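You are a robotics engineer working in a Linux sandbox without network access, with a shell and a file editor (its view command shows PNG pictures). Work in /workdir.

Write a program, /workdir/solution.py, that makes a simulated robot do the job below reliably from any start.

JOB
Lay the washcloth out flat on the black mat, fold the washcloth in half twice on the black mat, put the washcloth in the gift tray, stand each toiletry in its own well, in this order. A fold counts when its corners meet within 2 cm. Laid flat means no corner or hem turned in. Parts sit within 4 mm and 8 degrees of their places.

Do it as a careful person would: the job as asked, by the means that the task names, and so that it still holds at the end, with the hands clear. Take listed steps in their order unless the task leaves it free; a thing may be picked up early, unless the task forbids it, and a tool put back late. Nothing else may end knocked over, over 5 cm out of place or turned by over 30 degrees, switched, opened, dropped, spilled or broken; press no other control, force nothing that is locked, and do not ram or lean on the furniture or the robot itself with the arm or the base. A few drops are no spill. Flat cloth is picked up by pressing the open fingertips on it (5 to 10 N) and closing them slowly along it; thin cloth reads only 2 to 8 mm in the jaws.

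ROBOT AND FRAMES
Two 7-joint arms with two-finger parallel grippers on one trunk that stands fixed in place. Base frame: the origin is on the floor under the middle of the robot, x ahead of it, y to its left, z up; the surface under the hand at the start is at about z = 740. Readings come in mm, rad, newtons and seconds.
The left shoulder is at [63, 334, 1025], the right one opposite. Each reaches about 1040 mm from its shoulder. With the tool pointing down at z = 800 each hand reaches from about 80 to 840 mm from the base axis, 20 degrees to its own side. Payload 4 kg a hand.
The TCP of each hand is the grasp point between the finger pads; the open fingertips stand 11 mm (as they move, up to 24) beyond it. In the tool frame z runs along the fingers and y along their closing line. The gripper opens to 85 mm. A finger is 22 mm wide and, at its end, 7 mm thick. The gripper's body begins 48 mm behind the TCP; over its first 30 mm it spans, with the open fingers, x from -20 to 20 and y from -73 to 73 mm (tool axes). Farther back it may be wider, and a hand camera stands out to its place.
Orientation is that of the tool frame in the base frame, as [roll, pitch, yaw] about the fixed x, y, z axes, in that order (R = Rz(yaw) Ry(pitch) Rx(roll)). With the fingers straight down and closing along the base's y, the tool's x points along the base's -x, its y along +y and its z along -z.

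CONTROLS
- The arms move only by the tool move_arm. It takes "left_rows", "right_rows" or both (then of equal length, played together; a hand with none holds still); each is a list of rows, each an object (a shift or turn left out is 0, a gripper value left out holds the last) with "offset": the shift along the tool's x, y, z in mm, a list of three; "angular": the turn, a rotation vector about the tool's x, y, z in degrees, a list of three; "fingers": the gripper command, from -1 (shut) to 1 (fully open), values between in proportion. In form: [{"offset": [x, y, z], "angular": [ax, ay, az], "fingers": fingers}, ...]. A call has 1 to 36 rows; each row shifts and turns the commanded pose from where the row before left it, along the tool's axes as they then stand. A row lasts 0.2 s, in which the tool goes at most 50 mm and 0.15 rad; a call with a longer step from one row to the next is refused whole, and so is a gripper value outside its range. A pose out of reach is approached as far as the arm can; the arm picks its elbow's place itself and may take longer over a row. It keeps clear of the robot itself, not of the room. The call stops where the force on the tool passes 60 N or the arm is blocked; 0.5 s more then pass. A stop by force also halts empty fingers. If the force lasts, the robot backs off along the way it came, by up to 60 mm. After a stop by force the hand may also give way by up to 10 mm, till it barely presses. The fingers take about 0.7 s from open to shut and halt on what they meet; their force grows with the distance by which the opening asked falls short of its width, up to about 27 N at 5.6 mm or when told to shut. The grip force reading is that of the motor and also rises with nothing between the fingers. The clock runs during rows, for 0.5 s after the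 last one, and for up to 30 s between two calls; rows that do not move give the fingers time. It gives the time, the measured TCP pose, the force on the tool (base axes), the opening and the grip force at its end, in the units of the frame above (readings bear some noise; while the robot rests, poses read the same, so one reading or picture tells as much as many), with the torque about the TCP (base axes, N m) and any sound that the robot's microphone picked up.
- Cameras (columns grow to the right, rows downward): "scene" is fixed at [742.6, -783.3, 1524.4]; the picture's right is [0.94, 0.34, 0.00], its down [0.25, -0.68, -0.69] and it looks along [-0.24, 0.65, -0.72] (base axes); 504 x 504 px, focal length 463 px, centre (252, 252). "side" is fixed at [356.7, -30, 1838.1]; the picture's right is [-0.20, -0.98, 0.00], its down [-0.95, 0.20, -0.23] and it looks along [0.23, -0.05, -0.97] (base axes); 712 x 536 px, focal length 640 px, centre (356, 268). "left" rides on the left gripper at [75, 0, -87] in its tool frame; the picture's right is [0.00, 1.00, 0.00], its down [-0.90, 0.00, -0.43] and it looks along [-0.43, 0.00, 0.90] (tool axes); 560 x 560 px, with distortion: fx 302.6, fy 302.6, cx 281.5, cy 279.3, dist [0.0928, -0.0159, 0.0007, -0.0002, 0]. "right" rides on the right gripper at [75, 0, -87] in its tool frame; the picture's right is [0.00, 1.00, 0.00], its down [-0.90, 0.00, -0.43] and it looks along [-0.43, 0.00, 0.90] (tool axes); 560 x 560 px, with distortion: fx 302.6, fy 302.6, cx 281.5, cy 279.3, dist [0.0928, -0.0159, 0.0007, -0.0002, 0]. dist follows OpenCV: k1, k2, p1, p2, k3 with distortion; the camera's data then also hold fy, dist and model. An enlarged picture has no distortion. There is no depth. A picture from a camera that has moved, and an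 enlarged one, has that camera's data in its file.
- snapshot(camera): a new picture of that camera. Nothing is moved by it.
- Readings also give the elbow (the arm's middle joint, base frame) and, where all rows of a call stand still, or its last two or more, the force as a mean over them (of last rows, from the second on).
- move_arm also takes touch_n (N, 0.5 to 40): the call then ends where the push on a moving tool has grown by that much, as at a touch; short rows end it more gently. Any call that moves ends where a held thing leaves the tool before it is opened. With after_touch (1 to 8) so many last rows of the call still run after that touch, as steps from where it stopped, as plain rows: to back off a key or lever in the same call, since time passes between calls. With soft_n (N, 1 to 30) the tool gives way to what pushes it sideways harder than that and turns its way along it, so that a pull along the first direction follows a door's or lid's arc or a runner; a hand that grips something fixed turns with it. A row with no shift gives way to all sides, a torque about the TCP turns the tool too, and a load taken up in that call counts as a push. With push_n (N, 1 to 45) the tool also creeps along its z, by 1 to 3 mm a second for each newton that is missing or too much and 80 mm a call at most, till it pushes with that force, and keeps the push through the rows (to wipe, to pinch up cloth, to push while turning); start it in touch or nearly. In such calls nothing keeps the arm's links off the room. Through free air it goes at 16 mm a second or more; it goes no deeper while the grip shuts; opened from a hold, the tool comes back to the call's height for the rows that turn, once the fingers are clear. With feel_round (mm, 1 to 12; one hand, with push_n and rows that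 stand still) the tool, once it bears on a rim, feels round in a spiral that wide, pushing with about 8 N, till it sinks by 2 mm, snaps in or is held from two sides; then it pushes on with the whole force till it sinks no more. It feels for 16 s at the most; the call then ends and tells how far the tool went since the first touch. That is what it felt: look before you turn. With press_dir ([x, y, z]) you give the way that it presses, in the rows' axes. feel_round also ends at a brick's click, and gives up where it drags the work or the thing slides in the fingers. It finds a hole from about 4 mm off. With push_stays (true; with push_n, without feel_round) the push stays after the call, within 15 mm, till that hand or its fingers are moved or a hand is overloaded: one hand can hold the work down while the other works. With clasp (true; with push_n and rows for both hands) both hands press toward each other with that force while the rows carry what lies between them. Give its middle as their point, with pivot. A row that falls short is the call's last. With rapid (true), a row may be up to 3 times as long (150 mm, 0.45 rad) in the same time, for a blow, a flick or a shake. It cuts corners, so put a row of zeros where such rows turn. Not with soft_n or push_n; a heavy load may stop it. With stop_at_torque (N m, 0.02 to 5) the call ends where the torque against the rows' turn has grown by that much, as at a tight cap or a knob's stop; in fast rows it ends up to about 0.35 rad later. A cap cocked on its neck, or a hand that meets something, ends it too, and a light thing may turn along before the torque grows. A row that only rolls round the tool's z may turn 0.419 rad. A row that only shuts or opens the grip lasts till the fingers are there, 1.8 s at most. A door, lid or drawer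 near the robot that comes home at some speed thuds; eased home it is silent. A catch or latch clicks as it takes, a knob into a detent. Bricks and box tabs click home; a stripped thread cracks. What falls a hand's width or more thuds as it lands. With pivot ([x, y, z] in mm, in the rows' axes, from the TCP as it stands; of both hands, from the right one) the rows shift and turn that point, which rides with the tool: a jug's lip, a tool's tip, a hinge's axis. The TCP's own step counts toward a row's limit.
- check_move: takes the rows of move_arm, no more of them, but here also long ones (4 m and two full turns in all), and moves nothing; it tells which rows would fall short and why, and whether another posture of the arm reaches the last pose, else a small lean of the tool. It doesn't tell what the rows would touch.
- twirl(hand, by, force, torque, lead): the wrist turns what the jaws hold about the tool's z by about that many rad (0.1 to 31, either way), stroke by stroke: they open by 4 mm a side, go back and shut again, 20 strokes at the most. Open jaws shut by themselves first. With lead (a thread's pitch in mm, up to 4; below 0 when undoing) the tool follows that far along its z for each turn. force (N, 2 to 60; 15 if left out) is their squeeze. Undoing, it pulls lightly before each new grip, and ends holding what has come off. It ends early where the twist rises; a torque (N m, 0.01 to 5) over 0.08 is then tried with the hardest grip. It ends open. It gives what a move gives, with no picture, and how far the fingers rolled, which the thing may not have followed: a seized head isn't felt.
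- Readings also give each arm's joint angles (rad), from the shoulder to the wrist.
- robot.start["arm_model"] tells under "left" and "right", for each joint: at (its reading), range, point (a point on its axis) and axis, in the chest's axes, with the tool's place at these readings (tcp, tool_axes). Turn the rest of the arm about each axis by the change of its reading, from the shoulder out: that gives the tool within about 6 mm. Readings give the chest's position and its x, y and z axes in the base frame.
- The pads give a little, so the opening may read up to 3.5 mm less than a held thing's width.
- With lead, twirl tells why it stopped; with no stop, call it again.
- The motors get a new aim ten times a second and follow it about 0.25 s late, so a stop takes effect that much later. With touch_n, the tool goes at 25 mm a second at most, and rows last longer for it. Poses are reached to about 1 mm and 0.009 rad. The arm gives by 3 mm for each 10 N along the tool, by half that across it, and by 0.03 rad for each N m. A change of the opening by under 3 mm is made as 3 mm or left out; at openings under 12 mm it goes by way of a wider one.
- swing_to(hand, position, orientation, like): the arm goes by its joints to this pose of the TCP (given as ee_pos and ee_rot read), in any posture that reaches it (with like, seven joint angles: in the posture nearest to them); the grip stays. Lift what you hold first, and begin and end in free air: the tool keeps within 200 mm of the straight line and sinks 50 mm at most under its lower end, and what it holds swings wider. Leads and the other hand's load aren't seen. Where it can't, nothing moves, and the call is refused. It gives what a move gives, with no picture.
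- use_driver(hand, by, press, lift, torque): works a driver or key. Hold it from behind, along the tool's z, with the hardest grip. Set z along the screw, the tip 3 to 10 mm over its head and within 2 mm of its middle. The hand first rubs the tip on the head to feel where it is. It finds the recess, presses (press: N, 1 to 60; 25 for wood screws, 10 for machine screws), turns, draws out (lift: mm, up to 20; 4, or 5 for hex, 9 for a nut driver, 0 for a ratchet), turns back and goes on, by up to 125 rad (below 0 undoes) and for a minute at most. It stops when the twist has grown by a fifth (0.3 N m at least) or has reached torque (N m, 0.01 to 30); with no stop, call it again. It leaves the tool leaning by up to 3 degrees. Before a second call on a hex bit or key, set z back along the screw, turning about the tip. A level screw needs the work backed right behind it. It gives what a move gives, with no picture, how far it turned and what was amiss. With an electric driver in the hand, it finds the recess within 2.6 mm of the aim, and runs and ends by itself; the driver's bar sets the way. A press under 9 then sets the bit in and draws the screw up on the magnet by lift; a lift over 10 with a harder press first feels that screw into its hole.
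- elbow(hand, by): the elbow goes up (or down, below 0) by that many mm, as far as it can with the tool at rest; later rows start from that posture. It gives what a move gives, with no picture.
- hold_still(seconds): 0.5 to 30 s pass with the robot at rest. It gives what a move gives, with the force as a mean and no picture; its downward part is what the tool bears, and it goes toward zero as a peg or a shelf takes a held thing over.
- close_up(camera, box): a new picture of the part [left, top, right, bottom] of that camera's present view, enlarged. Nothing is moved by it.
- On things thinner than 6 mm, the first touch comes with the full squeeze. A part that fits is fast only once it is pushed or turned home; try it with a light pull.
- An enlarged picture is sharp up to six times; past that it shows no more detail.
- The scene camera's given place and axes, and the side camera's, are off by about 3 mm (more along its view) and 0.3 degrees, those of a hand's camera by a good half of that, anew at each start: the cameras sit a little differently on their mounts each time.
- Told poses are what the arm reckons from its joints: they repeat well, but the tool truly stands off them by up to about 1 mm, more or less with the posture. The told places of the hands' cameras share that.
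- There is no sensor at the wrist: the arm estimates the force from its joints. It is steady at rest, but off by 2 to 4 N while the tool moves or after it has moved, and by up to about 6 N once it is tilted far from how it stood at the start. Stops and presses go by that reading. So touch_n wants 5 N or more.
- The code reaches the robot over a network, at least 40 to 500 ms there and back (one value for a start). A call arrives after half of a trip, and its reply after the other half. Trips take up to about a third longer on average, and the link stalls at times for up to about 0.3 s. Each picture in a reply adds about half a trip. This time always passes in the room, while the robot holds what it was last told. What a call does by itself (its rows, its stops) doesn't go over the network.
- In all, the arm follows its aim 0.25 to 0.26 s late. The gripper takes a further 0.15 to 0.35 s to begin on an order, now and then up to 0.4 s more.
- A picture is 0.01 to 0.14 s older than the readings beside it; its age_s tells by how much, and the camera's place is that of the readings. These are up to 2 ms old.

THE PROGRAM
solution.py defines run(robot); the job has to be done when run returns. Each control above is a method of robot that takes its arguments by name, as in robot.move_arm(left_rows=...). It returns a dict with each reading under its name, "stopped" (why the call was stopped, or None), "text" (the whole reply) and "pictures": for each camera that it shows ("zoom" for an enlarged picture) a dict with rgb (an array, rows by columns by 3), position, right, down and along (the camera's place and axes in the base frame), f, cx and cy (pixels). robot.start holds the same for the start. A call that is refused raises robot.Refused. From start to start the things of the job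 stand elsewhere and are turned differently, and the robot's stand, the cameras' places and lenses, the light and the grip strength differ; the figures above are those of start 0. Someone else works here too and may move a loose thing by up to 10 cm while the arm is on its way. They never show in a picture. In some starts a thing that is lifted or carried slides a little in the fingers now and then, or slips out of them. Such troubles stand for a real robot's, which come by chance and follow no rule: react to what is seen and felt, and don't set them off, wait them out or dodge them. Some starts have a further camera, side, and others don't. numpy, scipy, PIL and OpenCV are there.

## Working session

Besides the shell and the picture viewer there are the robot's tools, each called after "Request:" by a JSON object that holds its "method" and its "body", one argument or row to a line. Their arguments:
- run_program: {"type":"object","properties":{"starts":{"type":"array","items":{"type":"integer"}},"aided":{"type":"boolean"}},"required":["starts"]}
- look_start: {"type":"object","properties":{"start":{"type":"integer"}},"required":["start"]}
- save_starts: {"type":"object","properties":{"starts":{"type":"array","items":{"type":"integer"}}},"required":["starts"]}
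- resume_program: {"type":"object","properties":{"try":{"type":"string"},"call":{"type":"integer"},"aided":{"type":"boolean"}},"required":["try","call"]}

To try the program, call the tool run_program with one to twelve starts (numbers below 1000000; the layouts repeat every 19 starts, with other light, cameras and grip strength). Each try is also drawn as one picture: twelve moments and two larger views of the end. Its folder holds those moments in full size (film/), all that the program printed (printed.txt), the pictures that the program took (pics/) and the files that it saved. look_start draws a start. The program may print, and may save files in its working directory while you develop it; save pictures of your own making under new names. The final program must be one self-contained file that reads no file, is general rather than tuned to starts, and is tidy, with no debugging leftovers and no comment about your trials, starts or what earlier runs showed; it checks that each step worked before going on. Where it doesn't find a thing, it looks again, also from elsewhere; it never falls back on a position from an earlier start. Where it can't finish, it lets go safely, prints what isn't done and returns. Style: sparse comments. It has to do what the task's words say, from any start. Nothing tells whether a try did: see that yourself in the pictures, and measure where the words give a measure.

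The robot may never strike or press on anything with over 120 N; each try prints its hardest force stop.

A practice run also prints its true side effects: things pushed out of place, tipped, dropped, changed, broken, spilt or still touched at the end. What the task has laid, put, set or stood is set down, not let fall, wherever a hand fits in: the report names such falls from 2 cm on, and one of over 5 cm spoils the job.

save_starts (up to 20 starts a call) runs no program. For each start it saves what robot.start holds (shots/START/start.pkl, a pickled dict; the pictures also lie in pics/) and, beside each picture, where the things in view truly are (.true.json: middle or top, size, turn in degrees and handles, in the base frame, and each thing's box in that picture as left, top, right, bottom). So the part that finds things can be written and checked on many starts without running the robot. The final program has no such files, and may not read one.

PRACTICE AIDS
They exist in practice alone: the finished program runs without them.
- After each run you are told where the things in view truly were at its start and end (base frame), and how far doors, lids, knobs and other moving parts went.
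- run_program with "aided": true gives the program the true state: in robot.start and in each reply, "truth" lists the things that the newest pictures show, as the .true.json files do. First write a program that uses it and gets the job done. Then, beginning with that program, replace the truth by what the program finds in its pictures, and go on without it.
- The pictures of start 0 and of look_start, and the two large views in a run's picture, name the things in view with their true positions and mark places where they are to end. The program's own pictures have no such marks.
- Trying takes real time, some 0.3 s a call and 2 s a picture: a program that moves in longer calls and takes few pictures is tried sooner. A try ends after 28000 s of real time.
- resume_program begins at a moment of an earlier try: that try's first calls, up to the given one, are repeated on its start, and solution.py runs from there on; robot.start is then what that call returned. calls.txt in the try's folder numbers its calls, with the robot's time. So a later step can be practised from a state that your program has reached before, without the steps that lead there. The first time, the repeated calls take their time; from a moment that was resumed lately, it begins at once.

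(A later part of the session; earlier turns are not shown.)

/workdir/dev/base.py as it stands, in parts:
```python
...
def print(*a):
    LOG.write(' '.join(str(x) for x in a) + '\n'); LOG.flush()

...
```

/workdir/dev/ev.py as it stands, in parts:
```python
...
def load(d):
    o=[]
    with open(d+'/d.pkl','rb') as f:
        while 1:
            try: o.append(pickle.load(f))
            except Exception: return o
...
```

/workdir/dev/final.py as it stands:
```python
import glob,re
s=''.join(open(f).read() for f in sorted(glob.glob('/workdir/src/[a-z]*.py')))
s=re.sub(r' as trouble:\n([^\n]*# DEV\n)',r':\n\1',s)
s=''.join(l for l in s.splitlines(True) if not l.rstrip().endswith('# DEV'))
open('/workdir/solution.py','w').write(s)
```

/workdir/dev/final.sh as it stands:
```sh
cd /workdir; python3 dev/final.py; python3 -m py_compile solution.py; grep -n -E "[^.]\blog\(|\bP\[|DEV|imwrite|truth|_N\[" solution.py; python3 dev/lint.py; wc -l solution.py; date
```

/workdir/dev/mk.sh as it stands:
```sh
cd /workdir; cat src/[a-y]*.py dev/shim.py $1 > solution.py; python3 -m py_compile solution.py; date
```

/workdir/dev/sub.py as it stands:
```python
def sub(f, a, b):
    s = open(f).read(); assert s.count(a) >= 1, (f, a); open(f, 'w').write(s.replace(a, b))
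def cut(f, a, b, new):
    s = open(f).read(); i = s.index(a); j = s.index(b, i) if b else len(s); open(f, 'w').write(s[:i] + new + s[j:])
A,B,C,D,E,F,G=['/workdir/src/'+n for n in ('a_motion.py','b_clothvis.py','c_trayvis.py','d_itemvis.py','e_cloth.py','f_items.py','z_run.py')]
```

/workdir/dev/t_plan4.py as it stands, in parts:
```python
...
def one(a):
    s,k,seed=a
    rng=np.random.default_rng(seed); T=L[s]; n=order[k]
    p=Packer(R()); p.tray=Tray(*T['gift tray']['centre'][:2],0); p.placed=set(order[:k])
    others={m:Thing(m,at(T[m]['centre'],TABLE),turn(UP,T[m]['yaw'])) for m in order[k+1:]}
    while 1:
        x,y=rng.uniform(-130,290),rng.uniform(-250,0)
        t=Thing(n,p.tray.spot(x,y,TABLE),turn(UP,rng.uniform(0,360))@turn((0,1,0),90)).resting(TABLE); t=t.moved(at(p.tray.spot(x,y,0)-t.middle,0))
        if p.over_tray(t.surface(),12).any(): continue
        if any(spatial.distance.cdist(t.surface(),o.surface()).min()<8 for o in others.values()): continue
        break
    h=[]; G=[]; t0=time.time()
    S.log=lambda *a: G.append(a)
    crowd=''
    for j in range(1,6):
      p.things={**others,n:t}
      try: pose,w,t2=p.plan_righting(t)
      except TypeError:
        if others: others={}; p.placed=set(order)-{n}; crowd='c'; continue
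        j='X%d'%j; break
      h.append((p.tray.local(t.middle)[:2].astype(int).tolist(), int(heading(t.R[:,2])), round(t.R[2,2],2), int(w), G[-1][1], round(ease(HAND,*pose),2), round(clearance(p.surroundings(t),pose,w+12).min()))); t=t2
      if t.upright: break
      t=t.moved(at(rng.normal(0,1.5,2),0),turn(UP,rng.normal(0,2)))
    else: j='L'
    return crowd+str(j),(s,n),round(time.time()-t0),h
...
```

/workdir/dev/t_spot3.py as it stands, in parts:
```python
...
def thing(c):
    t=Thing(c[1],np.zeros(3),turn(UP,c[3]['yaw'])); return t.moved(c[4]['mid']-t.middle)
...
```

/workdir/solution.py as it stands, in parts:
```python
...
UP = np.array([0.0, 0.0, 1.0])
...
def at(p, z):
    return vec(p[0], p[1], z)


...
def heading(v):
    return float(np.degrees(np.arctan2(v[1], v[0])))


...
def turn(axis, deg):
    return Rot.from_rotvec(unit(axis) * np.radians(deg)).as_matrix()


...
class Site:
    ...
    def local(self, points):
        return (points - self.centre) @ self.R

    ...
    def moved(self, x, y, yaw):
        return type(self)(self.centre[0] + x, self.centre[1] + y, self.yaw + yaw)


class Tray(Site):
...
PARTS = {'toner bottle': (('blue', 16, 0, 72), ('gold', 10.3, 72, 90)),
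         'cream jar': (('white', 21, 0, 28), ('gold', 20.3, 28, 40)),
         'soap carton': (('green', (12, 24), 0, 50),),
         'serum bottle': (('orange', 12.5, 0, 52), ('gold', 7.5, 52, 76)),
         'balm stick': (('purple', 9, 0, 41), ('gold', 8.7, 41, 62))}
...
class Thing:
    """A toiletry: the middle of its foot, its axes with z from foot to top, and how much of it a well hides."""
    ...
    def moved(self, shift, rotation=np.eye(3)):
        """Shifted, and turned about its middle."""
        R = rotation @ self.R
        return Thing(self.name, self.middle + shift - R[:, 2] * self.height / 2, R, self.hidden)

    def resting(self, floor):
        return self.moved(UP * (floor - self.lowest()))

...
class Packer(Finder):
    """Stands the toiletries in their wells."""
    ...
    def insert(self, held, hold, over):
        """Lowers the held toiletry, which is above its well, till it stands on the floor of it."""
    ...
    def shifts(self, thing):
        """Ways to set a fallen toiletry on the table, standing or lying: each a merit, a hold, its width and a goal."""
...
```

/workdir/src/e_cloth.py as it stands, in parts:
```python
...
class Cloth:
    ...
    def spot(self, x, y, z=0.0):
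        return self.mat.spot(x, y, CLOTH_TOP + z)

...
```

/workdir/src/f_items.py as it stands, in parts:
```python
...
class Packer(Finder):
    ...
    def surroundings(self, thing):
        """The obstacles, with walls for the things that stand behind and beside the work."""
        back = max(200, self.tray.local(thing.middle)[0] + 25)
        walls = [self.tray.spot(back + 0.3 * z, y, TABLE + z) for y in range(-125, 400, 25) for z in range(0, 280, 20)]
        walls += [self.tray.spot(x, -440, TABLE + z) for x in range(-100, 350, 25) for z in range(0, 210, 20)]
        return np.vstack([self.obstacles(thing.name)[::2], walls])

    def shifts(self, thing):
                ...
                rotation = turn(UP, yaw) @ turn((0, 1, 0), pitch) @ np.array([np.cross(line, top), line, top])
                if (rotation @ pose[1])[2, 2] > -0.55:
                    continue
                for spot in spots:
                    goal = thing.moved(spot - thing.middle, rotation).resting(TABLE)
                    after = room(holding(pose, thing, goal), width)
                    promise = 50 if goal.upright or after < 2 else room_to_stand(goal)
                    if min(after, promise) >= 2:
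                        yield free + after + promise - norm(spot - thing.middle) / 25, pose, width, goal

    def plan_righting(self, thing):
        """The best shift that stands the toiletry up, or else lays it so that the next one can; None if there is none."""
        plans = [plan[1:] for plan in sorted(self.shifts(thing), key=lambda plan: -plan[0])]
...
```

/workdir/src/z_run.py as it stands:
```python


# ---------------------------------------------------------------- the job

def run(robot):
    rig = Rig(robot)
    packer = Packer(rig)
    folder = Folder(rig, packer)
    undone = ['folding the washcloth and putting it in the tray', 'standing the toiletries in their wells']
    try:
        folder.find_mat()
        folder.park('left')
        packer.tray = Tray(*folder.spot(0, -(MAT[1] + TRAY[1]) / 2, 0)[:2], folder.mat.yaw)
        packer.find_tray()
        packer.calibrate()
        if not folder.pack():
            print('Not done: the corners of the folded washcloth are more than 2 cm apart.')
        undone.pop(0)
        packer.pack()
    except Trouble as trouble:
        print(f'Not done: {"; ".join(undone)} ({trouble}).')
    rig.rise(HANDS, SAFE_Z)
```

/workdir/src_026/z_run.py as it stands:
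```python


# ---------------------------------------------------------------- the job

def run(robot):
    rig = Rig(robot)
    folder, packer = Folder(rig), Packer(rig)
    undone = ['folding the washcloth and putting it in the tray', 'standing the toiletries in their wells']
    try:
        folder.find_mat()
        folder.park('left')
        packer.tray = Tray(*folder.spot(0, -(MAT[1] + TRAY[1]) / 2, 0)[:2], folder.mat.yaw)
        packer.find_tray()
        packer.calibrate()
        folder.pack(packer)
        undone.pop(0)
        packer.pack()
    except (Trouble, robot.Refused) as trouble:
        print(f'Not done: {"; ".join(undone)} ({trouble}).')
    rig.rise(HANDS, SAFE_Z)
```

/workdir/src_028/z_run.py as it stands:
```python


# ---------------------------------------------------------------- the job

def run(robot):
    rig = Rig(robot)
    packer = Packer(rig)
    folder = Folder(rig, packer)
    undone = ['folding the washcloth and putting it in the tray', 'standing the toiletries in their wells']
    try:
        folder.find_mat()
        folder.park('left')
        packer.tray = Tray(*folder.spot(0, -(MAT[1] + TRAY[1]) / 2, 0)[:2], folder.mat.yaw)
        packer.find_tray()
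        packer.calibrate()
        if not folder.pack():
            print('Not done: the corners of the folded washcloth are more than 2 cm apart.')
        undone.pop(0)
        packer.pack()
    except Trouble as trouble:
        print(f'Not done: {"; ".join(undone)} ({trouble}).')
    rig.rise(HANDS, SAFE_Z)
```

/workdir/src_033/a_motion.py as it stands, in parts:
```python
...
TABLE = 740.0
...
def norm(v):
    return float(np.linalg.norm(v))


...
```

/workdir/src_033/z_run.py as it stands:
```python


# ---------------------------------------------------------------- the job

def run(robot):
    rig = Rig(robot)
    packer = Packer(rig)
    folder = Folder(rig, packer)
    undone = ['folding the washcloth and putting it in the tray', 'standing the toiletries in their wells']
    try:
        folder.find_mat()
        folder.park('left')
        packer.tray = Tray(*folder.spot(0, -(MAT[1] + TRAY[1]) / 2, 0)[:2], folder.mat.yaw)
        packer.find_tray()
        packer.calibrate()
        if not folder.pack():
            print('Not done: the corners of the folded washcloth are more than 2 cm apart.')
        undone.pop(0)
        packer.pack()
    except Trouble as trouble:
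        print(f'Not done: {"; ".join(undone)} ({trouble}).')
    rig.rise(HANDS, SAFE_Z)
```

```bash
cd /workdir && python3 - <<'E'
import pickle,numpy as np
f=open('runs/036_start104/d.pkl','rb'); last=None
while 1:
    try: d=pickle.load(f)
    except EOFError: break
    if d['kind']=='view' and d['truth']:
        for t in d['truth']:
            if t['name']=='leaflet' and 'centre' in t:
                c=(t['centre'],t['yaw'])
                print(d['n'],c) if c!=last else print(d['n'],end=' ')
                last=c
E
grep -n -E "RESULT|TROUBLE|DROPPED" runs/036_start104/log.txt | cut -c1-120 | sed -n 20,80p
```

```text
2 ([739.0, -102.0, 873.0], -88.0)
4 6 8 11 13 15 17 22 ([755.0, -720.0, 873.0], -90.0)
24 ([739.0, -102.0, 873.0], -88.0)
26 28 34 36 40 42 42 ([755.0, -720.0, 873.0], -90.0)
44 ([739.0, -102.0, 873.0], -88.0)
47 47 ([755.0, -720.0, 873.0], -90.0)
49 ([739.0, -102.0, 873.0], -88.0)
51 53 66 68 72 74 76 78 81 93 109 111 115 117 119 121 134 136 140 159 161 165 184 186 190 ([755.0, -720.0, 873.0], -90.0)
192 199 ([739.0, -102.0, 873.0], -88.0)
211 ([769.0, -103.0, 873.0], -83.0)
211 ([755.0, -720.0, 873.0], -90.0)
213 ([769.0, -103.0, 873.0], -83.0)
213 ([755.0, -720.0, 873.0], -90.0)
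215 215 ([769.0, -103.0, 873.0], -83.0)
217 ([755.0, -720.0, 873.0], -90.0)
217 ([769.0, -103.0, 873.0], -83.0)
219 ([755.0, -720.0, 873.0], -90.0)
219 ([769.0, -103.0, 873.0], -83.0)
221 ([755.0, -720.0, 873.0], -90.0)
221 ([769.0, -103.0, 873.0], -83.0)
227 229 233 235 255 257 259 262 274 276 278 280 282 284 290 292 296 318 ([755.0, -720.0, 873.0], -90.0)
318 ([769.0, -103.0, 873.0], -83.0)
320 320 ([755.0, -720.0, 873.0], -90.0)
322 ([769.0, -103.0, 873.0], -83.0)
322 ([755.0, -720.0, 873.0], -90.0)
325 325 ([769.0, -103.0, 873.0], -83.0)
337 337 ([755.0, -720.0, 873.0], -90.0)
339 ([769.0, -103.0, 873.0], -83.0)
339 ([755.0, -720.0, 873.0], -90.0)
341 341 ([769.0, -103.0, 873.0], -83.0)
344 356 358 360 362 362 ([755.0, -720.0, 873.0], -90.0)
364 ([769.0, -103.0, 873.0], -83.0)
366 372 374 378 382 384 218:RESULT well crea [0.3, 0.6] 0.50 0.91
219:RESULT well soap [0.0, 0.0] 0.00 0.00
220:RESULT well seru [-4.2, -1.5] 0.00 0.00
221:RESULT well balm [-6.8, 5.7] 0.00 0.00
229:RESULT survey 2 ((soap, 0.00), (seru, 0.00), (balm, 0.00))
247:RESULT DROPPED serum bottle ([-70.6, -152.2, 753.0], 90)
248:TROUBLE test drop
260:RESULT well tone [-0.4, 0.3] 0.47 0.47
261:RESULT well crea [0.4, 0.9] 0.47 0.89
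262:RESULT well soap [0.0, 0.0] 0.00 0.00
263:RESULT well seru [-4.7, 5.1] 0.00 0.00
264:RESULT well balm [-7.2, 7.4] 0.00 0.00
272:RESULT survey 2 ((soap, 0.00), (seru, 0.00), (balm, 0.00))
291:RESULT DROPPED balm stick ([-178.4, -217.9, 749.0], 90)
292:TROUBLE test drop
304:RESULT well tone [-0.3, -0.0] 0.47 0.53
305:RESULT well crea [0.3, 1.0] 0.46 0.88
306:RESULT well soap [0.0, 0.0] 0.00 0.00
307:RESULT well seru [-3.1, 2.8] 0.03 -0.00
308:RESULT well balm [-5.3, 5.9] 0.00 0.00
316:RESULT survey 2 ((soap, 0.00), (seru, 0.00), (balm, 0.00))
326:RESULT inspect soap [486.5, -370.4, 752.0] tilt 90 q 0.00 0.00 err [0.5, -0.4, 0.0] tilt 90
327:RESULT plan 13
354:RESULT inspect soap [638.0, -423.6, 765.0] tilt 0 q 0.00 0.00 err [0.0, 0.4, 0.0] tilt 0
377:RESULT depth soap [1.0, -0.1, -0.2]
382:RESULT well soap [0.6, 0.3] 0.88 0.95
394:RESULT inspect seru [307.8, -340.9, 752.5] tilt 89 q 0.00 0.00 err [0.8, 0.1, -0.5] tilt 90
395:RESULT plan 5
418:RESULT inspect seru [499.7, -366.2, 752.5] tilt 89 q 0.00 0.00 err [0.7, 0.8, -0.5] tilt 90
419:RESULT plan 70
442:RESULT inspect seru [500.4, -364.8, 778.0] tilt 0 q 0.00 0.00 err [0.4, 1.2, 0.0] tilt 0
465:RESULT depth seru [-0.4, -0.4, 0.3]
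470:RESULT well seru [-0.4, 2.6] 0.45 0.60
482:RESULT inspect balm [200.1, -406.0, 749.0] tilt 89 q 0.00 0.00 err [1.1, 1.0, 0.0] tilt 90
483:RESULT plan 3
506:RESULT inspect balm [637.3, -423.3, 749.0] tilt 89 q 0.00 0.00 err [0.3, 0.7, 0.0] tilt 90
507:RESULT plan 68
530:RESULT inspect balm [644.2, -424.8, 749.0] tilt 89 q 0.00 0.00 err [1.2, 1.2, 0.0] tilt 90
531:RESULT plan 94
554:RESULT inspect balm [566.1, -366.3, 771.0] tilt 0 q 0.00 0.00 err [0.1, 0.7, 0.0] tilt 0
577:RESULT depth balm [-0.6, -0.3, 0.2]
582:RESULT well balm [-0.1, 1.6] 0.50 0.23
592:RESULT well tone [-0.2, 0.1] 0.48 0.51
593:RESULT well crea [0.3, 0.9] 0.53 0.91
594:RESULT well soap [0.2, 0.0] 0.88 0.95
595:RESULT well seru [-1.0, -0.1] 0.55 0.72
596:RESULT well balm [-0.4, 0.7] 0.49 0.22
```

```bash
cd /workdir && sed -n 326,356p runs/036_start104/log.txt | cut -c1-220; python3 - <<'E'
import pickle,numpy as np
f=open('/workdir/runs/036_start104/d.pkl','rb'); last=None
while 1:
    try: d=pickle.load(f)
    except EOFError: break
    if d['kind']=='miss' and 195<d['n']<212: print(d['n'],d['pose'][0].round(),d['pose'][1][:,2].round(2),d['pose'][1][:,0].round(2))
E
```

```text
RESULT inspect soap [486.5, -370.4, 752.0] tilt 90 q 0.00 0.00 err [0.5, -0.4, 0.0] tilt 90
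RESULT plan 13
#197 move_ t=282.4 r=480 | R [492.0,-377.0,909.6] F[2.5,0.6,1.2] w60.4 g0
#198 move_ t=283.3 r=481 | R [492.0,-375.7,836.2] F[1.2,-0.1,1.5] w60.4 g0
#199 close
THING spot soap [486.6, -370.9, 752.0] tilt 90 q 0.91 0.97 err [0.6, -0.9, 0.0] tilt 90
#200 move_ t=284.2 r=483 | R [491.9,-376.7,810.6] F[1.3,-1.0,-0.7] w60.4 g0
#201 move_ t=286.6 r=485 | R [492.0,-376.7,765.9] F[2.2,0.0,1.0] w60.4 g0
#202 move_ t=288.4 r=488 | R [492.0,-376.9,766.1] F[2.1,-0.1,1.1] w47.9 g20
#203 move_ t=289.4 r=489 | R [492.2,-376.4,788.4] F[1.9,0.8,0.4] w47.9 g20 | soap [486,-369,774,90] in[1.9,-0.6,17.2]
#204 move_ t=290.6 r=491 | R [491.9,-376.8,841.2] F[2.8,-0.9,0.0] w47.9 g21 | soap [486,-370,827,90] in[2.2,-0.4,16.7]
#205 move_ t=293.9 r=495 | R [645.0,-413.1,839.9] F[-0.2,-1.9,-1.0] w47.9 g21 | soap [638,-425,831,0] in[2.0,0.1,16.3]
#206 move_ t=295.2 r=498 | R [644.5,-412.7,792.5] F[-0.5,-0.8,-2.6] w47.9 g21 | soap [637,-425,784,0] in[2.7,0.2,16.5]
   >> the right wrist leant on something, up to 8 N
#207 move_ t=296.9 r=501 | R [644.9,-412.1,773.8] F[0.1,-1.3,-0.5] w47.9 g20 | soap [638,-424,765,0] in[2.1,-0.0,16.2]
   >> the right wrist leant on something, up to 12 N
   >> stopped in row 2 (right hand): the force on the tool changed by as much as was asked
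#208 move_ t=298.1 r=502 | R [644.8,-412.2,773.7] F[0.0,-1.1,-1.6] w62.0 g0
#209 move_ t=299.6 r=504 | R [644.3,-413.0,930.9] F[1.1,-1.5,-1.2] w62.0 g0
#210 move_ t=301.2 r=506 | R [670.9,-302.4,920.1] F[0.0,-1.2,-2.5] w85.1 g0
#211 close
#212 move_ t=303.4 r=509 | R [674.3,-392.8,949.2] F[2.9,-1.1,0.3] w85.1 g0
#213 close
#214 move_ t=305.2 r=512 | R [598.7,-429.6,961.5] F[1.9,0.0,1.2] w85.1 g0
#215 close
SEARCH soap carton ([638.0, -423.6, 763.5], 1.00, 0.96, 0.97)
LABEL (9.14, 0) (155, 123)
LABEL (2.74, 90) (51, 50)
RESULT inspect soap [638.0, -423.6, 765.0] tilt 0 q 0.00 0.00 err [0.0, 0.4, 0.0] tilt 0
#216 move_ t=307.6 r=517 | R [637.8,-423.3,909.9] F[1.2,0.0,0.5] w64.0 g0
#217 close
197 [ 492. -377.  910.] [-0.44  0.46 -0.77] [ 0.53 -0.56 -0.64]
198 [ 492. -376.  836.] [-0.44  0.47 -0.77] [ 0.53 -0.56 -0.64]
200 [ 492. -377.  811.] [-0.44  0.47 -0.77] [ 0.53 -0.56 -0.64]
201 [ 492. -377.  766.] [-0.44  0.47 -0.77] [ 0.53 -0.55 -0.64]
203 [ 492. -376.  788.] [-0.44  0.46 -0.77] [ 0.53 -0.55 -0.64]
204 [ 492. -377.  841.] [-0.44  0.46 -0.77] [ 0.53 -0.55 -0.64]
205 [ 645. -413.  840.] [-0.39 -0.66 -0.64] [-0.32 -0.56  0.77]
206 [ 644. -413.  792.] [-0.39 -0.66 -0.64] [-0.32 -0.56  0.77]
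207 [ 645. -412.  774.] [-0.39 -0.66 -0.64] [-0.32 -0.56  0.77]
209 [ 644. -413.  931.] [-0.38 -0.66 -0.64] [-0.32 -0.56  0.76]
210 [ 671. -302.  920.] [-0.19 -0.46 -0.87] [ 0.07 -0.89  0.45]
```

```bash
cd /workdir/dev && cp -r ../src ../src_036 && python3 - <<'E'
from sub import *
sub(F,"""        walls = [self.tray.spot(back + 0.3 * z, y, TABLE + z) for y in range(-125, 400, 25) for z in range(0, 280, 20)]
""","""        foot = [(back, y) for y in range(-125, 400, 25)] + [(back + x, -125) for x in range(25, 200, 25)]
        walls = [self.tray.spot(x + 0.3 * z, y, TABLE + z) for x, y in foot for z in range(0, 280, 20)]
""")
E
cd /workdir && sh dev/mk.sh src/z_run.py && time python3 dev/t_plan4.py 1 2>&1 | tail -30 | cut -c1-300
```

```text
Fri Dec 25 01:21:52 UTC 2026
Counter({'2': 62, '1': 18, 'c3': 12, 'c2': 2, 'cL': 1}) 30
2 (0, 'toner bottle') 1 [([232, -48], 89, np.float64(0.0), 32, 63, np.float64(0.31), 0), ([51, -180], -120, np.float64(0.0), 32, 145, np.float64(0.17), 24)]
1 (1, 'toner bottle') 0 [([282, -37], -91, np.float64(0.0), 32, 40, -1.09, 0)]
2 (2, 'serum bottle') 1 [([183, -44], 96, np.float64(0.0), 25, 39, np.float64(0.59), 0), ([117, -178], -92, np.float64(0.0), 25, 94, np.float64(0.31), 51)]
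c2 (3, 'toner bottle') 1 [([48, -193], -60, np.float64(0.0), 32, 157, np.float64(0.74), 31)]
c2 (3, 'cream jar') 1 [([154, -200], -104, np.float64(0.0), 42, 64, np.float64(0.19), 19)]
2 (4, 'toner bottle') 1 [([218, -54], -103, np.float64(0.0), 32, 24, np.float64(0.16), 0), ([118, -179], -93, np.float64(0.0), 32, 48, np.float64(0.61), 20)]
2 (4, 'cream jar') 1 [([176, -30], 46, np.float64(0.0), 42, 7, np.float64(0.29), 0), ([120, -176], -118, np.float64(0.0), 42, 33, np.float64(0.15), 8)]
c3 (5, 'cream jar') 2 [([193, -200], 70, np.float64(0.0), 42, 87, np.float64(0.73), 38), ([190, -180], -89, np.float64(0.0), 42, 104, np.float64(0.62), 39)]
c3 (7, 'toner bottle') 2 [([174, -148], 20, np.float64(0.0), 32, 66, np.float64(0.04), 1), ([118, -174], -62, np.float64(0.0), 32, 239, np.float64(0.16), 44)]
c3 (7, 'cream jar') 2 [([269, -169], -62, np.float64(0.0), 42, 15, np.float64(0.73), 0), ([190, -180], -61, np.float64(0.0), 42, 97, np.float64(0.45), 28)]
2 (7, 'soap carton') 1 [([224, -40], 136, np.float64(0.0), 48, 37, np.float64(0.65), 0), ([187, -177], -92, np.float64(0.0), 48, 3, np.float64(0.31), 10)]
c3 (7, 'serum bottle') 2 [([117, -142], 168, np.float64(0.0), 76, 4, np.float64(0.15), 18), ([121, -177], -58, np.float64(0.0), 25, 102, np.float64(0.13), 25)]
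2 (8, 'toner bottle') 1 [([250, -36], -158, np.float64(0.0), 32, 34, np.float64(0.67), 0), ([261, -232], 116, np.float64(0.0), 32, 135, np.float64(0.17), 14)]
2 (8, 'serum bottle') 2 [([198, -89], 13, np.float64(0.0), 25, 89, np.float64(0.59), 0), ([190, -177], -84, np.float64(0.0), 25, 159, np.float64(0.57), 38)]
c3 (9, 'toner bottle') 2 [([154, -207], 120, np.float64(0.0), 32, 34, np.float64(0.34), 33), ([121, -181], -88, np.float64(0.0), 32, 103, np.float64(0.1), 34)]
c3 (9, 'cream jar') 1 [([-97, -211], -166, np.float64(0.0), 42, 16, np.float64(0.27), 35), ([-90, -236], -119, np.float64(0.0), 42, 33, np.float64(0.15), 42)]
2 (9, 'serum bottle') 1 [([183, -115], -83, np.float64(0.0), 25, 7, np.float64(0.39), 0), ([123, -180], -85, np.float64(0.0), 25, 73, np.float64(0.1), 34)]
c3 (11, 'soap carton') 4 [([109, -159], -136, np.float64(0.0), 50, 98, np.float64(0.65), 16), ([49, -177], -91, np.float64(-0.0), 48, 138, np.float64(0.12), 12)]
2 (11, 'balm stick') 2 [([197, -52], -102, np.float64(0.0), 18, 104, np.float64(0.49), 0), ([191, -178], -119, np.float64(0.0), 18, 166, np.float64(0.11), 19)]
c3 (13, 'cream jar') 2 [([140, -245], -165, np.float64(0.0), 42, 110, np.float64(0.72), 47), ([142, -245], -122, np.float64(0.0), 42, 126, np.float64(0.4), 17)]
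c3 (14, 'toner bottle') 2 [([264, -11], -68, np.float64(0.0), 32, 33, -1.07, 0), ([-19, -176], -89, np.float64(0.0), 32, 213, np.float64(0.66), 61)]
c3 (14, 'cream jar') 2 [([198, -222], 99, np.float64(0.0), 40, 66, np.float64(0.22), 58), ([121, -177], -120, np.float64(-0.0), 42, 159, np.float64(0.57), 45)]
cL (14, 'soap carton') 30 [([272, -235], 62, np.float64(0.0), 50, 2, np.float64(0.11), 38), ([-19, -233], -87, np.float64(0.0), 50, 96, np.float64(0.6), 67), ([-20, -232], -120, np.float64(0.0), 50, 96, np.float64(0.59), 65), ([-19, -235], -119, np.float64(0.0), 50, 96, np.float64(0.6), 67)]
c3 (17, 'cream jar') 8 [([284, -20], 75, np.float64(0.0), 40, 62, np.float64(0.11), 13), ([257, -233], -118, np.float64(-0.0), 42, 116, np.float64(0.29), 24)]
c3 (17, 'soap carton') 2 [([243, -161], 130, np.float64(0.0), 50, 92, np.float64(0.22), 20), ([189, -176], -64, np.float64(-0.0), 48, 107, np.float64(0.23), 7)]
2 (17, 'serum bottle') 1 [([-110, -192], -27, np.float64(0.0), 25, 91, np.float64(0.11), 0), ([-90, -232], -32, np.float64(0.0), 25, 115, np.float64(0.61), 36)]
real	1m24.521s
user	2m46.724s
sys	0m0.123s
```

```bash
cd /workdir && for s in 2 3; do python3 dev/t_plan4.py $s 2>&1 | grep -E "^(Counter|c?L|c?X|c?[45])" | cut -c1-330; done; cp src/f_items.py /tmp/f_new.py; cp src_036/f_items.py src/f_items.py; sh dev/mk.sh src/z_run.py; for s in 1 2; do python3 dev/t_plan4.py $s 2>&1 | grep -E "^(Counter|c?L|c?X|c?[45])" | cut -c1-330; done; cp /tmp/f_new.py src/f_items.py
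```

```text
Counter({'2': 56, '1': 23, 'c3': 11, 'c2': 2, 'c4': 1, 'X1': 1, 'c5': 1}) 22
c4 (7, 'cream jar') 3 [([253, -112], 138, np.float64(0.0), 42, 15, np.float64(0.02), 4), ([189, -177], 89, np.float64(0.0), 42, 25, np.float64(0.53), 19), ([121, -175], -31, np.float64(0.0), 42, 67, np.float64(0.31), 20)]
X1 (9, 'balm stick') 0 []
c5 (14, 'soap carton') 22 [([196, -142], 139, np.float64(0.0), 50, 74, np.float64(0.14), 12), ([-17, -175], -60, np.float64(-0.0), 50, 97, np.float64(0.56), 21), ([-16, -175], -122, np.float64(0.0), 50, 100, np.float64(0.72), 21), ([-15, -175], -120, np.float64(-0.0), 24, 110, np.float64(0.38), 8)]
Counter({'2': 58, '1': 22, 'c3': 12, 'c2': 2, 'X1': 1}) 3
X1 (9, 'balm stick') 0 []
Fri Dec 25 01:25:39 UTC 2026
Counter({'2': 63, '1': 18, 'c3': 11, 'c2': 2, 'cL': 1}) 28
cL (14, 'soap carton') 28 [([272, -235], 62, np.float64(0.0), 50, 2, np.float64(0.11), 38), ([-19, -233], -87, np.float64(0.0), 50, 96, np.float64(0.6), 67), ([-20, -232], -120, np.float64(0.0), 50, 96, np.float64(0.59), 65), ([-19, -235], -119, np.float64(0.0), 50, 96, np.float64(0.6), 67)]
Counter({'2': 57, '1': 23, 'c3': 10, 'c2': 2, 'c4': 1, '3': 1, 'c5': 1}) 20
c4 (7, 'cream jar') 3 [([253, -112], 138, np.float64(0.0), 42, 15, np.float64(0.02), 4), ([189, -177], 89, np.float64(0.0), 42, 25, np.float64(0.53), 19), ([121, -175], -31, np.float64(0.0), 42, 67, np.float64(0.31), 20)]
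c5 (14, 'soap carton') 20 [([196, -142], 139, np.float64(0.0), 50, 74, np.float64(0.14), 12), ([-17, -175], -60, np.float64(-0.0), 50, 97, np.float64(0.56), 21), ([-16, -175], -122, np.float64(0.0), 50, 100, np.float64(0.72), 21), ([-15, -175], -120, np.float64(-0.0), 24, 110, np.float64(0.38), 8)]
```

```bash
cd /workdir && sh dev/mk.sh src/z_run.py && sed -e 's/^A=.*/A=[(s,k,s*10+k+1000*q) for s in (9,) for k in (3,4) for q in range(12)]/' -e "s/j='X%d'%j; break/j='X%d'%j; h.append((p.tray.local(t.middle)[:2].astype(int).tolist(), int(heading(t.R[:,2])),0,0)); break/" -e 's/    if r\[0\] not in.*: print/    print/' dev/t_plan4.py > dev/t_plan6.py && python3 dev/t_plan6.py 1 | sed 's/np.float64//g' | cut -c1-300
```

```text
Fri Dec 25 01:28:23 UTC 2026
Counter({'2': 17, 'X1': 4, '1': 3}) 2
2 (9, 'serum bottle') 2 [([283, -114], 165, (0.0), 76, 97, (0.32), 5), ([260, -177], -61, (-0.0), 25, 109, (0.35), 29)]
2 (9, 'serum bottle') 1 [([183, -115], -83, (0.0), 25, 7, (0.39), 0), ([123, -180], -85, (0.0), 25, 73, (0.1), 34)]
2 (9, 'serum bottle') 2 [([276, -239], -30, (0.0), 25, 103, (0.64), 50), ([258, -234], -119, (0.0), 25, 93, (0.28), 20)]
1 (9, 'serum bottle') 1 [([269, -245], 114, (0.0), 25, 86, (0.05), 29)]
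2 (9, 'serum bottle') 1 [([70, -242], 132, (0.0), 25, 6, (0.14), 70), ([118, -177], -91, (0.0), 25, 71, (0.05), 11)]
2 (9, 'serum bottle') 2 [([188, -248], 87, (0.0), 25, 7, (0.42), 26), ([120, -179], -86, (0.0), 25, 73, (0.06), 8)]
2 (9, 'serum bottle') 1 [([246, -77], 48, (0.0), 25, 61, (0.08), 1), ([191, -176], -87, (0.0), 25, 57, (0.21), 10)]
2 (9, 'serum bottle') 2 [([-19, -182], 135, (0.0), 25, 8, (0.19), 32), ([120, -177], -87, (0.0), 25, 68, (0.06), 11)]
2 (9, 'serum bottle') 2 [([66, -186], -173, (0.0), 25, 6, (0.14), 29), ([121, -178], -87, (0.0), 25, 73, (0.06), 9)]
1 (9, 'serum bottle') 0 [([-80, -206], -111, (0.0), 25, 5, (0.11), 21)]
2 (9, 'serum bottle') 1 [([233, -94], 63, (0.0), 25, 69, (0.51), 0), ([190, -179], -59, (0.0), 25, 95, (0.12), 19)]
1 (9, 'serum bottle') 1 [([138, -192], -43, (0.0), 25, 69, (0.41), 36)]
X1 (9, 'balm stick') 0 [([-110, -167], 94, 0, 0)]
2 (9, 'balm stick') 2 [([177, -195], 61, (0.0), 18, 9, (0.38), 43), ([174, -196], -58, (0.0), 18, 49, (0.08), 9)]
X1 (9, 'balm stick') 0 [([-111, -224], 141, 0, 0)]
X1 (9, 'balm stick') 0 [([-80, -170], 141, 0, 0)]
2 (9, 'balm stick') 1 [([185, -135], 20, (0.0), 18, 4, (0.39), 0), ([118, -175], -92, (0.0), 18, 53, (0.05), 11)]
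2 (9, 'balm stick') 2 [([192, -212], -143, (0.0), 18, 3, (0.34), 52), ([120, -177], -89, (0.0), 18, 50, (0.06), 10)]
X1 (9, 'balm stick') 0 [([-102, -170], 133, 0, 0)]
2 (9, 'balm stick') 1 [([217, -44], -163, (0.0), 18, 8, (0.49), 0), ([190, -175], -61, (0.0), 18, 67, (0.13), 20)]
2 (9, 'balm stick') 2 [([106, -247], 109, (0.0), 18, 3, (0.24), 70), ([120, -177], -92, (0.0), 18, 52, (0.05), 10)]
2 (9, 'balm stick') 2 [([173, -38], -85, (0.0), 18, 4, (0.39), 0), ([121, -176], -87, (0.0), 18, 52, (0.06), 11)]
2 (9, 'balm stick') 2 [([-71, -193], -104, (0.0), 62, 4, (0.37), 24), ([121, -179], -93, (-0.0), 18, 54, (0.05), 8)]
2 (9, 'balm stick') 1 [([14, -163], -63, (0.0), 18, 4, (0.18), 25), ([120, -179], -91, (0.0), 18, 54, (0.06), 9)]
```

```bash
cd /workdir/dev && python3 - <<'E'
from sub import *
sub(F,"""                        yield free + after + promise - norm(spot - thing.middle) / 25, pose, width, goal
""","""                        yield free + after + promise - norm(spot - thing.middle) / 25, pose, width, goal
                    elif after >= 2 and self.mishaps[thing.name] > 1 and norm(spot - thing.middle) > 150:
                        yield free + after - 100, pose, width, goal
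""")
E
cd /workdir; sed -i 's/        if others: others={}; p.placed=set(order)-{n}; crowd=.c.; continue/        if not crowd: others={}; p.placed=set(order)-{n}; crowd="c"; p.mishaps[n]=2; continue/' dev/t_plan4.py dev/t_plan6.py; sed -i 's/range(1,6)/range(1,8)/' dev/t_plan4.py dev/t_plan6.py; sh dev/mk.sh src/z_run.py; python3 dev/t_plan6.py 1 | sed 's/np.float64//g' | grep -v '^[12] ' | cut -c1-300;  for s in 2 4; do python3 dev/t_plan4.py $s 2>&1 | sed 's/np.float64//g'| grep -E "^(Counter|c?L|c?X|c?[4567])" | cut -c1-330; done
```

```text
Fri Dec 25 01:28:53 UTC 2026
Counter({'2': 17, '1': 3, 'c4': 3, 'c3': 1}) 9
c3 (9, 'balm stick') 6 [([-110, -167], 94, (0.0), 62, 59, (0.07), 3), ([260, -235], -61, (-0.0), 18, 120, (0.18), 19)]
c4 (9, 'balm stick') 9 [([-111, -224], 141, (0.0), 18, 60, (0.12), 76), ([260, -236], 26, (0.0), 18, 119, (0.59), 22), ([261, -238], -124, (0.0), 18, 158, (0.2), 20)]
c4 (9, 'balm stick') 9 [([-80, -170], 141, (0.0), 18, 39, (0.15), 23), ([258, -237], 30, (0.0), 18, 119, (0.59), 18), ([259, -236], -58, (0.0), 18, 120, (0.11), 19)]
c4 (9, 'balm stick') 9 [([-102, -170], 133, (0.0), 18, 53, (0.14), 28), ([260, -236], 30, (0.0), 18, 119, (0.59), 18), ([260, -235], -120, (0.0), 18, 135, (0.27), 19)]
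Counter({'2': 56, '1': 23, 'c3': 11, 'c2': 2, 'c4': 2, 'c5': 1}) 22
c4 (7, 'cream jar') 3 [([253, -112], 138, (0.0), 42, 15, (0.02), 4), ([189, -177], 89, (0.0), 42, 110, (0.53), 19), ([121, -175], -31, (0.0), 42, 136, (0.31), 20)]
c4 (9, 'balm stick') 9 [([-111, -224], 141, (0.0), 18, 60, (0.12), 76), ([260, -236], 26, (0.0), 18, 119, (0.59), 22), ([261, -238], -124, (0.0), 18, 158, (0.2), 20)]
c5 (14, 'soap carton') 22 [([196, -142], 139, (0.0), 50, 204, (0.14), 12), ([-17, -175], -60, (-0.0), 50, 97, (0.56), 21), ([-16, -175], -122, (0.0), 50, 100, (0.72), 21), ([-15, -175], -120, (-0.0), 24, 110, (0.38), 8)]
Counter({'2': 61, '1': 17, 'c3': 14, 'c2': 1, '3': 1, 'cL': 1}) 45
cL (17, 'soap carton') 45 [([106, -153], 41, (0.0), 50, 120, (0.11), 12), ([117, -179], -55, (-0.0), 50, 112, (0.11), 21), ([116, -178], -37, (0.0), 50, 112, (0.28), 26), ([114, -176], -32, (0.0), 50, 112, (0.29), 29), ([114, -173], -27, (0.0), 50, 133, (0.37), 25), ([116, -173], -28, (-0.0), 50, 133, (0.37), 25)]
```

```bash
cd /workdir && sed -e 's/^A=.*/A=[(s,k,s*10+k+1000*q) for s in range(19) for k in (2,) for q in range(3,7)]/' dev/t_plan4.py > dev/t_plan7.py && time python3 dev/t_plan7.py 1 | sed 's/np.float64//g' | grep -E "^(Counter|c?L|c?X|c?[4567])" | cut -c1-330
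```

```text
Counter({'2': 45, 'c3': 15, '1': 14, 'c2': 1, 'cL': 1}) 46
cL (17, 'soap carton') 46 [([106, -153], 41, (0.0), 50, 120, (0.11), 12), ([117, -179], -55, (-0.0), 50, 112, (0.11), 21), ([116, -178], -37, (0.0), 50, 112, (0.28), 26), ([114, -176], -32, (0.0), 50, 112, (0.29), 29), ([114, -173], -27, (0.0), 50, 133, (0.37), 25), ([116, -173], -28, (-0.0), 50, 133, (0.37), 25)]
real	1m40.138s
user	2m41.290s
sys	0m0.067s
```

```bash
cd /workdir && cat > /tmp/t8.py <<'E'
import sys,time,os; os.chdir('/tmp'); sys.path.insert(0,'/workdir')
from solution import *
class R: pass
for tx,ty,x,y,h in ((426,-140,117,-179,-55),(626,-290,-19,-233,-87)):
    n='soap carton'
    p=Packer(R()); p.tray=Tray(tx,ty,0); p.placed=set(PARTS)-{n}; p.mishaps[n]=1
    t=Thing(n,np.zeros(3),turn(UP,h)@turn((0,1,0),90)).resting(TABLE); t=t.moved(at(p.tray.spot(x,y,0)-t.middle,0)); p.things={n:t}
    plans=sorted(p.shifts(t),key=lambda a:-a[0])
    for k,pl in enumerate(plans[:60]):
        f=[q for q in p.shifts(pl[-1]) if q[-1].upright]
        print(k,int(pl[0]),p.tray.local(pl[-1].middle)[:2].astype(int),int(heading(pl[-1].R[:,2])),len(f),end=' | ')
    print()
E
python3 /tmp/t8.py
```

```text
0 76 [ 117 -179] 179 1605 | 1 76 [ 117 -179] 136 1616 | 2 76 [ 117 -179] -55 1880 | 3 76 [ 120 -178] 179 1572 | 4 76 [ 120 -178] 136 1558 | 5 76 [ 120 -178] -55 1829 | 6 73 [  50 -178] 179 1548 | 7 73 [  50 -178] 136 1630 | 8 73 [  50 -178] -55 1529 | 9 71 [ 117 -179] 179 1605 | 10 71 [ 117 -179] 136 1616 | 11 71 [ 117 -179] -55 1880 | 12 71 [ 120 -178] 179 1572 | 13 71 [ 120 -178] 136 1558 | 14 71 [ 120 -178] -55 1829 | 15 71 [ -20 -178] 179 1736 | 16 71 [ -20 -178] 136 1151 | 17 71 [ -20 -178] -55 1195 | 18 71 [ -20 -178] 0 1736 | 19 70 [ -20 -235] -55 1231 | 20 70 [ -20 -235] -90 1669 | 21 69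 [  50 -178] 179 1548 | 22 69 [  50 -178] 136 1630 | 23 69 [  50 -178] -55 1529 | 24 68 [ -90 -178] 179 881 | 25 68 [ -90 -178] 136 842 | 26 68 [ -90 -178] -55 879 | 27 68 [ -20 -235] -124 1348 | 28 68 [ -90 -235] -55 852 | 29 68 [ -90 -235] -90 845 | 30 68 [ 120 -178] 36 1540 | 31 67 [ 117 -179] 179 1605 | 32 67 [ 117 -179] 136 1616 | 33 66 [ 120 -178] 179 1572 | 34 66 [ 120 -178] 136 1558 | 35 66 [ -20 -178] 179 1736 | 36 66 [ -20 -178] 136 1151 | 37 66 [ -20 -178] -55 1195 | 38 66 [ -20 -178] 0 1736 | 39 66 [ -20 -235] 179 1600 | 40 66 [ -20 -235] 136 1333 | 41 66 [ -20 -235] -55 1231 | 42 66 [ -20 -235] -90 1669 | 43 66 [ 260 -235] 146 2145 | 44 66 [ 260 -235] 179 1894 | 45 66 [ -20 -235] -124 1348 | 46 66 [ 117 -179] 36 1606 | 47 65 [ -90 -235] -124 892 | 48 65 [ -20 -178] -90 1768 | 49 64 [  50 -178] 179 1548 | 50 64 [  50 -178] 136 1630 | 51 64 [  50 -178] -55 1529 | 52 64 [ -90 -178] 179 881 | 53 64 [ -90 -178] 136 842 | 54 64 [ -90 -178] -55 879 | 55 63 [ -90 -235] 179 798 | 56 63 [ -90 -235] 136 885 | 57 63 [ -90 -235] -55 852 | 58 63 [ -90 -235] -90 845 | 59 63 [ -90 -235] -124 892 | 
0 79 [ -19 -233] 180 2345 | 1 79 [ -20 -235] 180 2276 | 2 77 [ -90 -235] -102 2360 | 3 74 [ -90 -235] -9 2360 | 4 73 [ -20 -178] -102 2258 | 5 72 [ -20 -235] -9 2281 | 6 72 [ -20 -178] 180 2341 | 7 71 [ -19 -233] -9 2254 | 8 66 [ -90 -178] -102 2346 | 9 63 [ -90 -178] 180 2329 | 10 44 [ -19 -233] -120 25 | 11 44 [ -19 -233] -90 10 | 12 44 [ -19 -233] -120 25 | 13 44 [ -19 -233] -90 10 | 14 44 [ -19 -233] -120 25 | 15 44 [ -19 -233] -90 10 | 16 44 [ -19 -233] -120 25 | 17 44 [ -19 -233] -90 10 | 18 44 [ -20 -235] 29 10 | 19 44 [ -20 -235] 30 10 | 20 44 [ -20 -235] 30 10 | 21 44 [ -20 -235] 29 10 | 22 44 [ -20 -235] -120 25 | 23 44 [ -20 -235] -120 25 | 24 44 [ -20 -235] -120 25 |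 25 44 [ -20 -235] -120 25 | 26 43 [ -20 -235] -90 10 | 27 43 [ -20 -235] -90 10 | 28 43 [ -20 -235] -90 10 | 29 43 [ -20 -235] -90 10 | 30 43 [ -19 -233] 29 10 | 31 43 [ -19 -233] 29 10 | 32 43 [ -19 -233] 30 10 | 33 43 [ -19 -233] 30 10 | 34 42 [ -20 -178] 89 86 | 35 42 [ -20 -178] -120 86 | 36 42 [ -20 -178] -90 40 | 37 42 [ -20 -178] -59 10 | 38 42 [ -20 -178] -120 86 | 39 42 [ -20 -178] -90 40 | 40 42 [ -20 -178] -60 10 | 41 42 [ -20 -178] 89 86 | 42 42 [ -20 -178] 89 86 | 43 42 [ -20 -178] -120 86 | 44 42 [ -20 -178] -90 40 | 45 42 [ -20 -178] -59 10 | 46 42 [ -90 -235] 29 56 | 47 42 [ -90 -235] -120 88 | 48 42 [ -90 -235] -59 10 | 49 42 [ -90 -235] -120 88 | 50 42 [ -90 -235] -60 10 | 51 42 [ -90 -235] 0 10 | 52 42 [ -90 -235] 30 56 | 53 42 [ -90 -235] -120 88 | 54 42 [ -90 -235] -59 10 | 55 42 [ -90 -235] 0 10 | 56 42 [ -90 -235] 30 56 | 57 42 [ -90 -235] 29 56 | 58 42 [ -90 -235] -120 88 | 59 42 [ -90 -235] -59 10 | 
```

```bash
cd /workdir && sh dev/final.sh && cp solution.py dev/final_037.py && rm -rf src_037 && cp -r src src_037
```

```text
long lines 11 135
2013 solution.py
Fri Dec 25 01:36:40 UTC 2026
```

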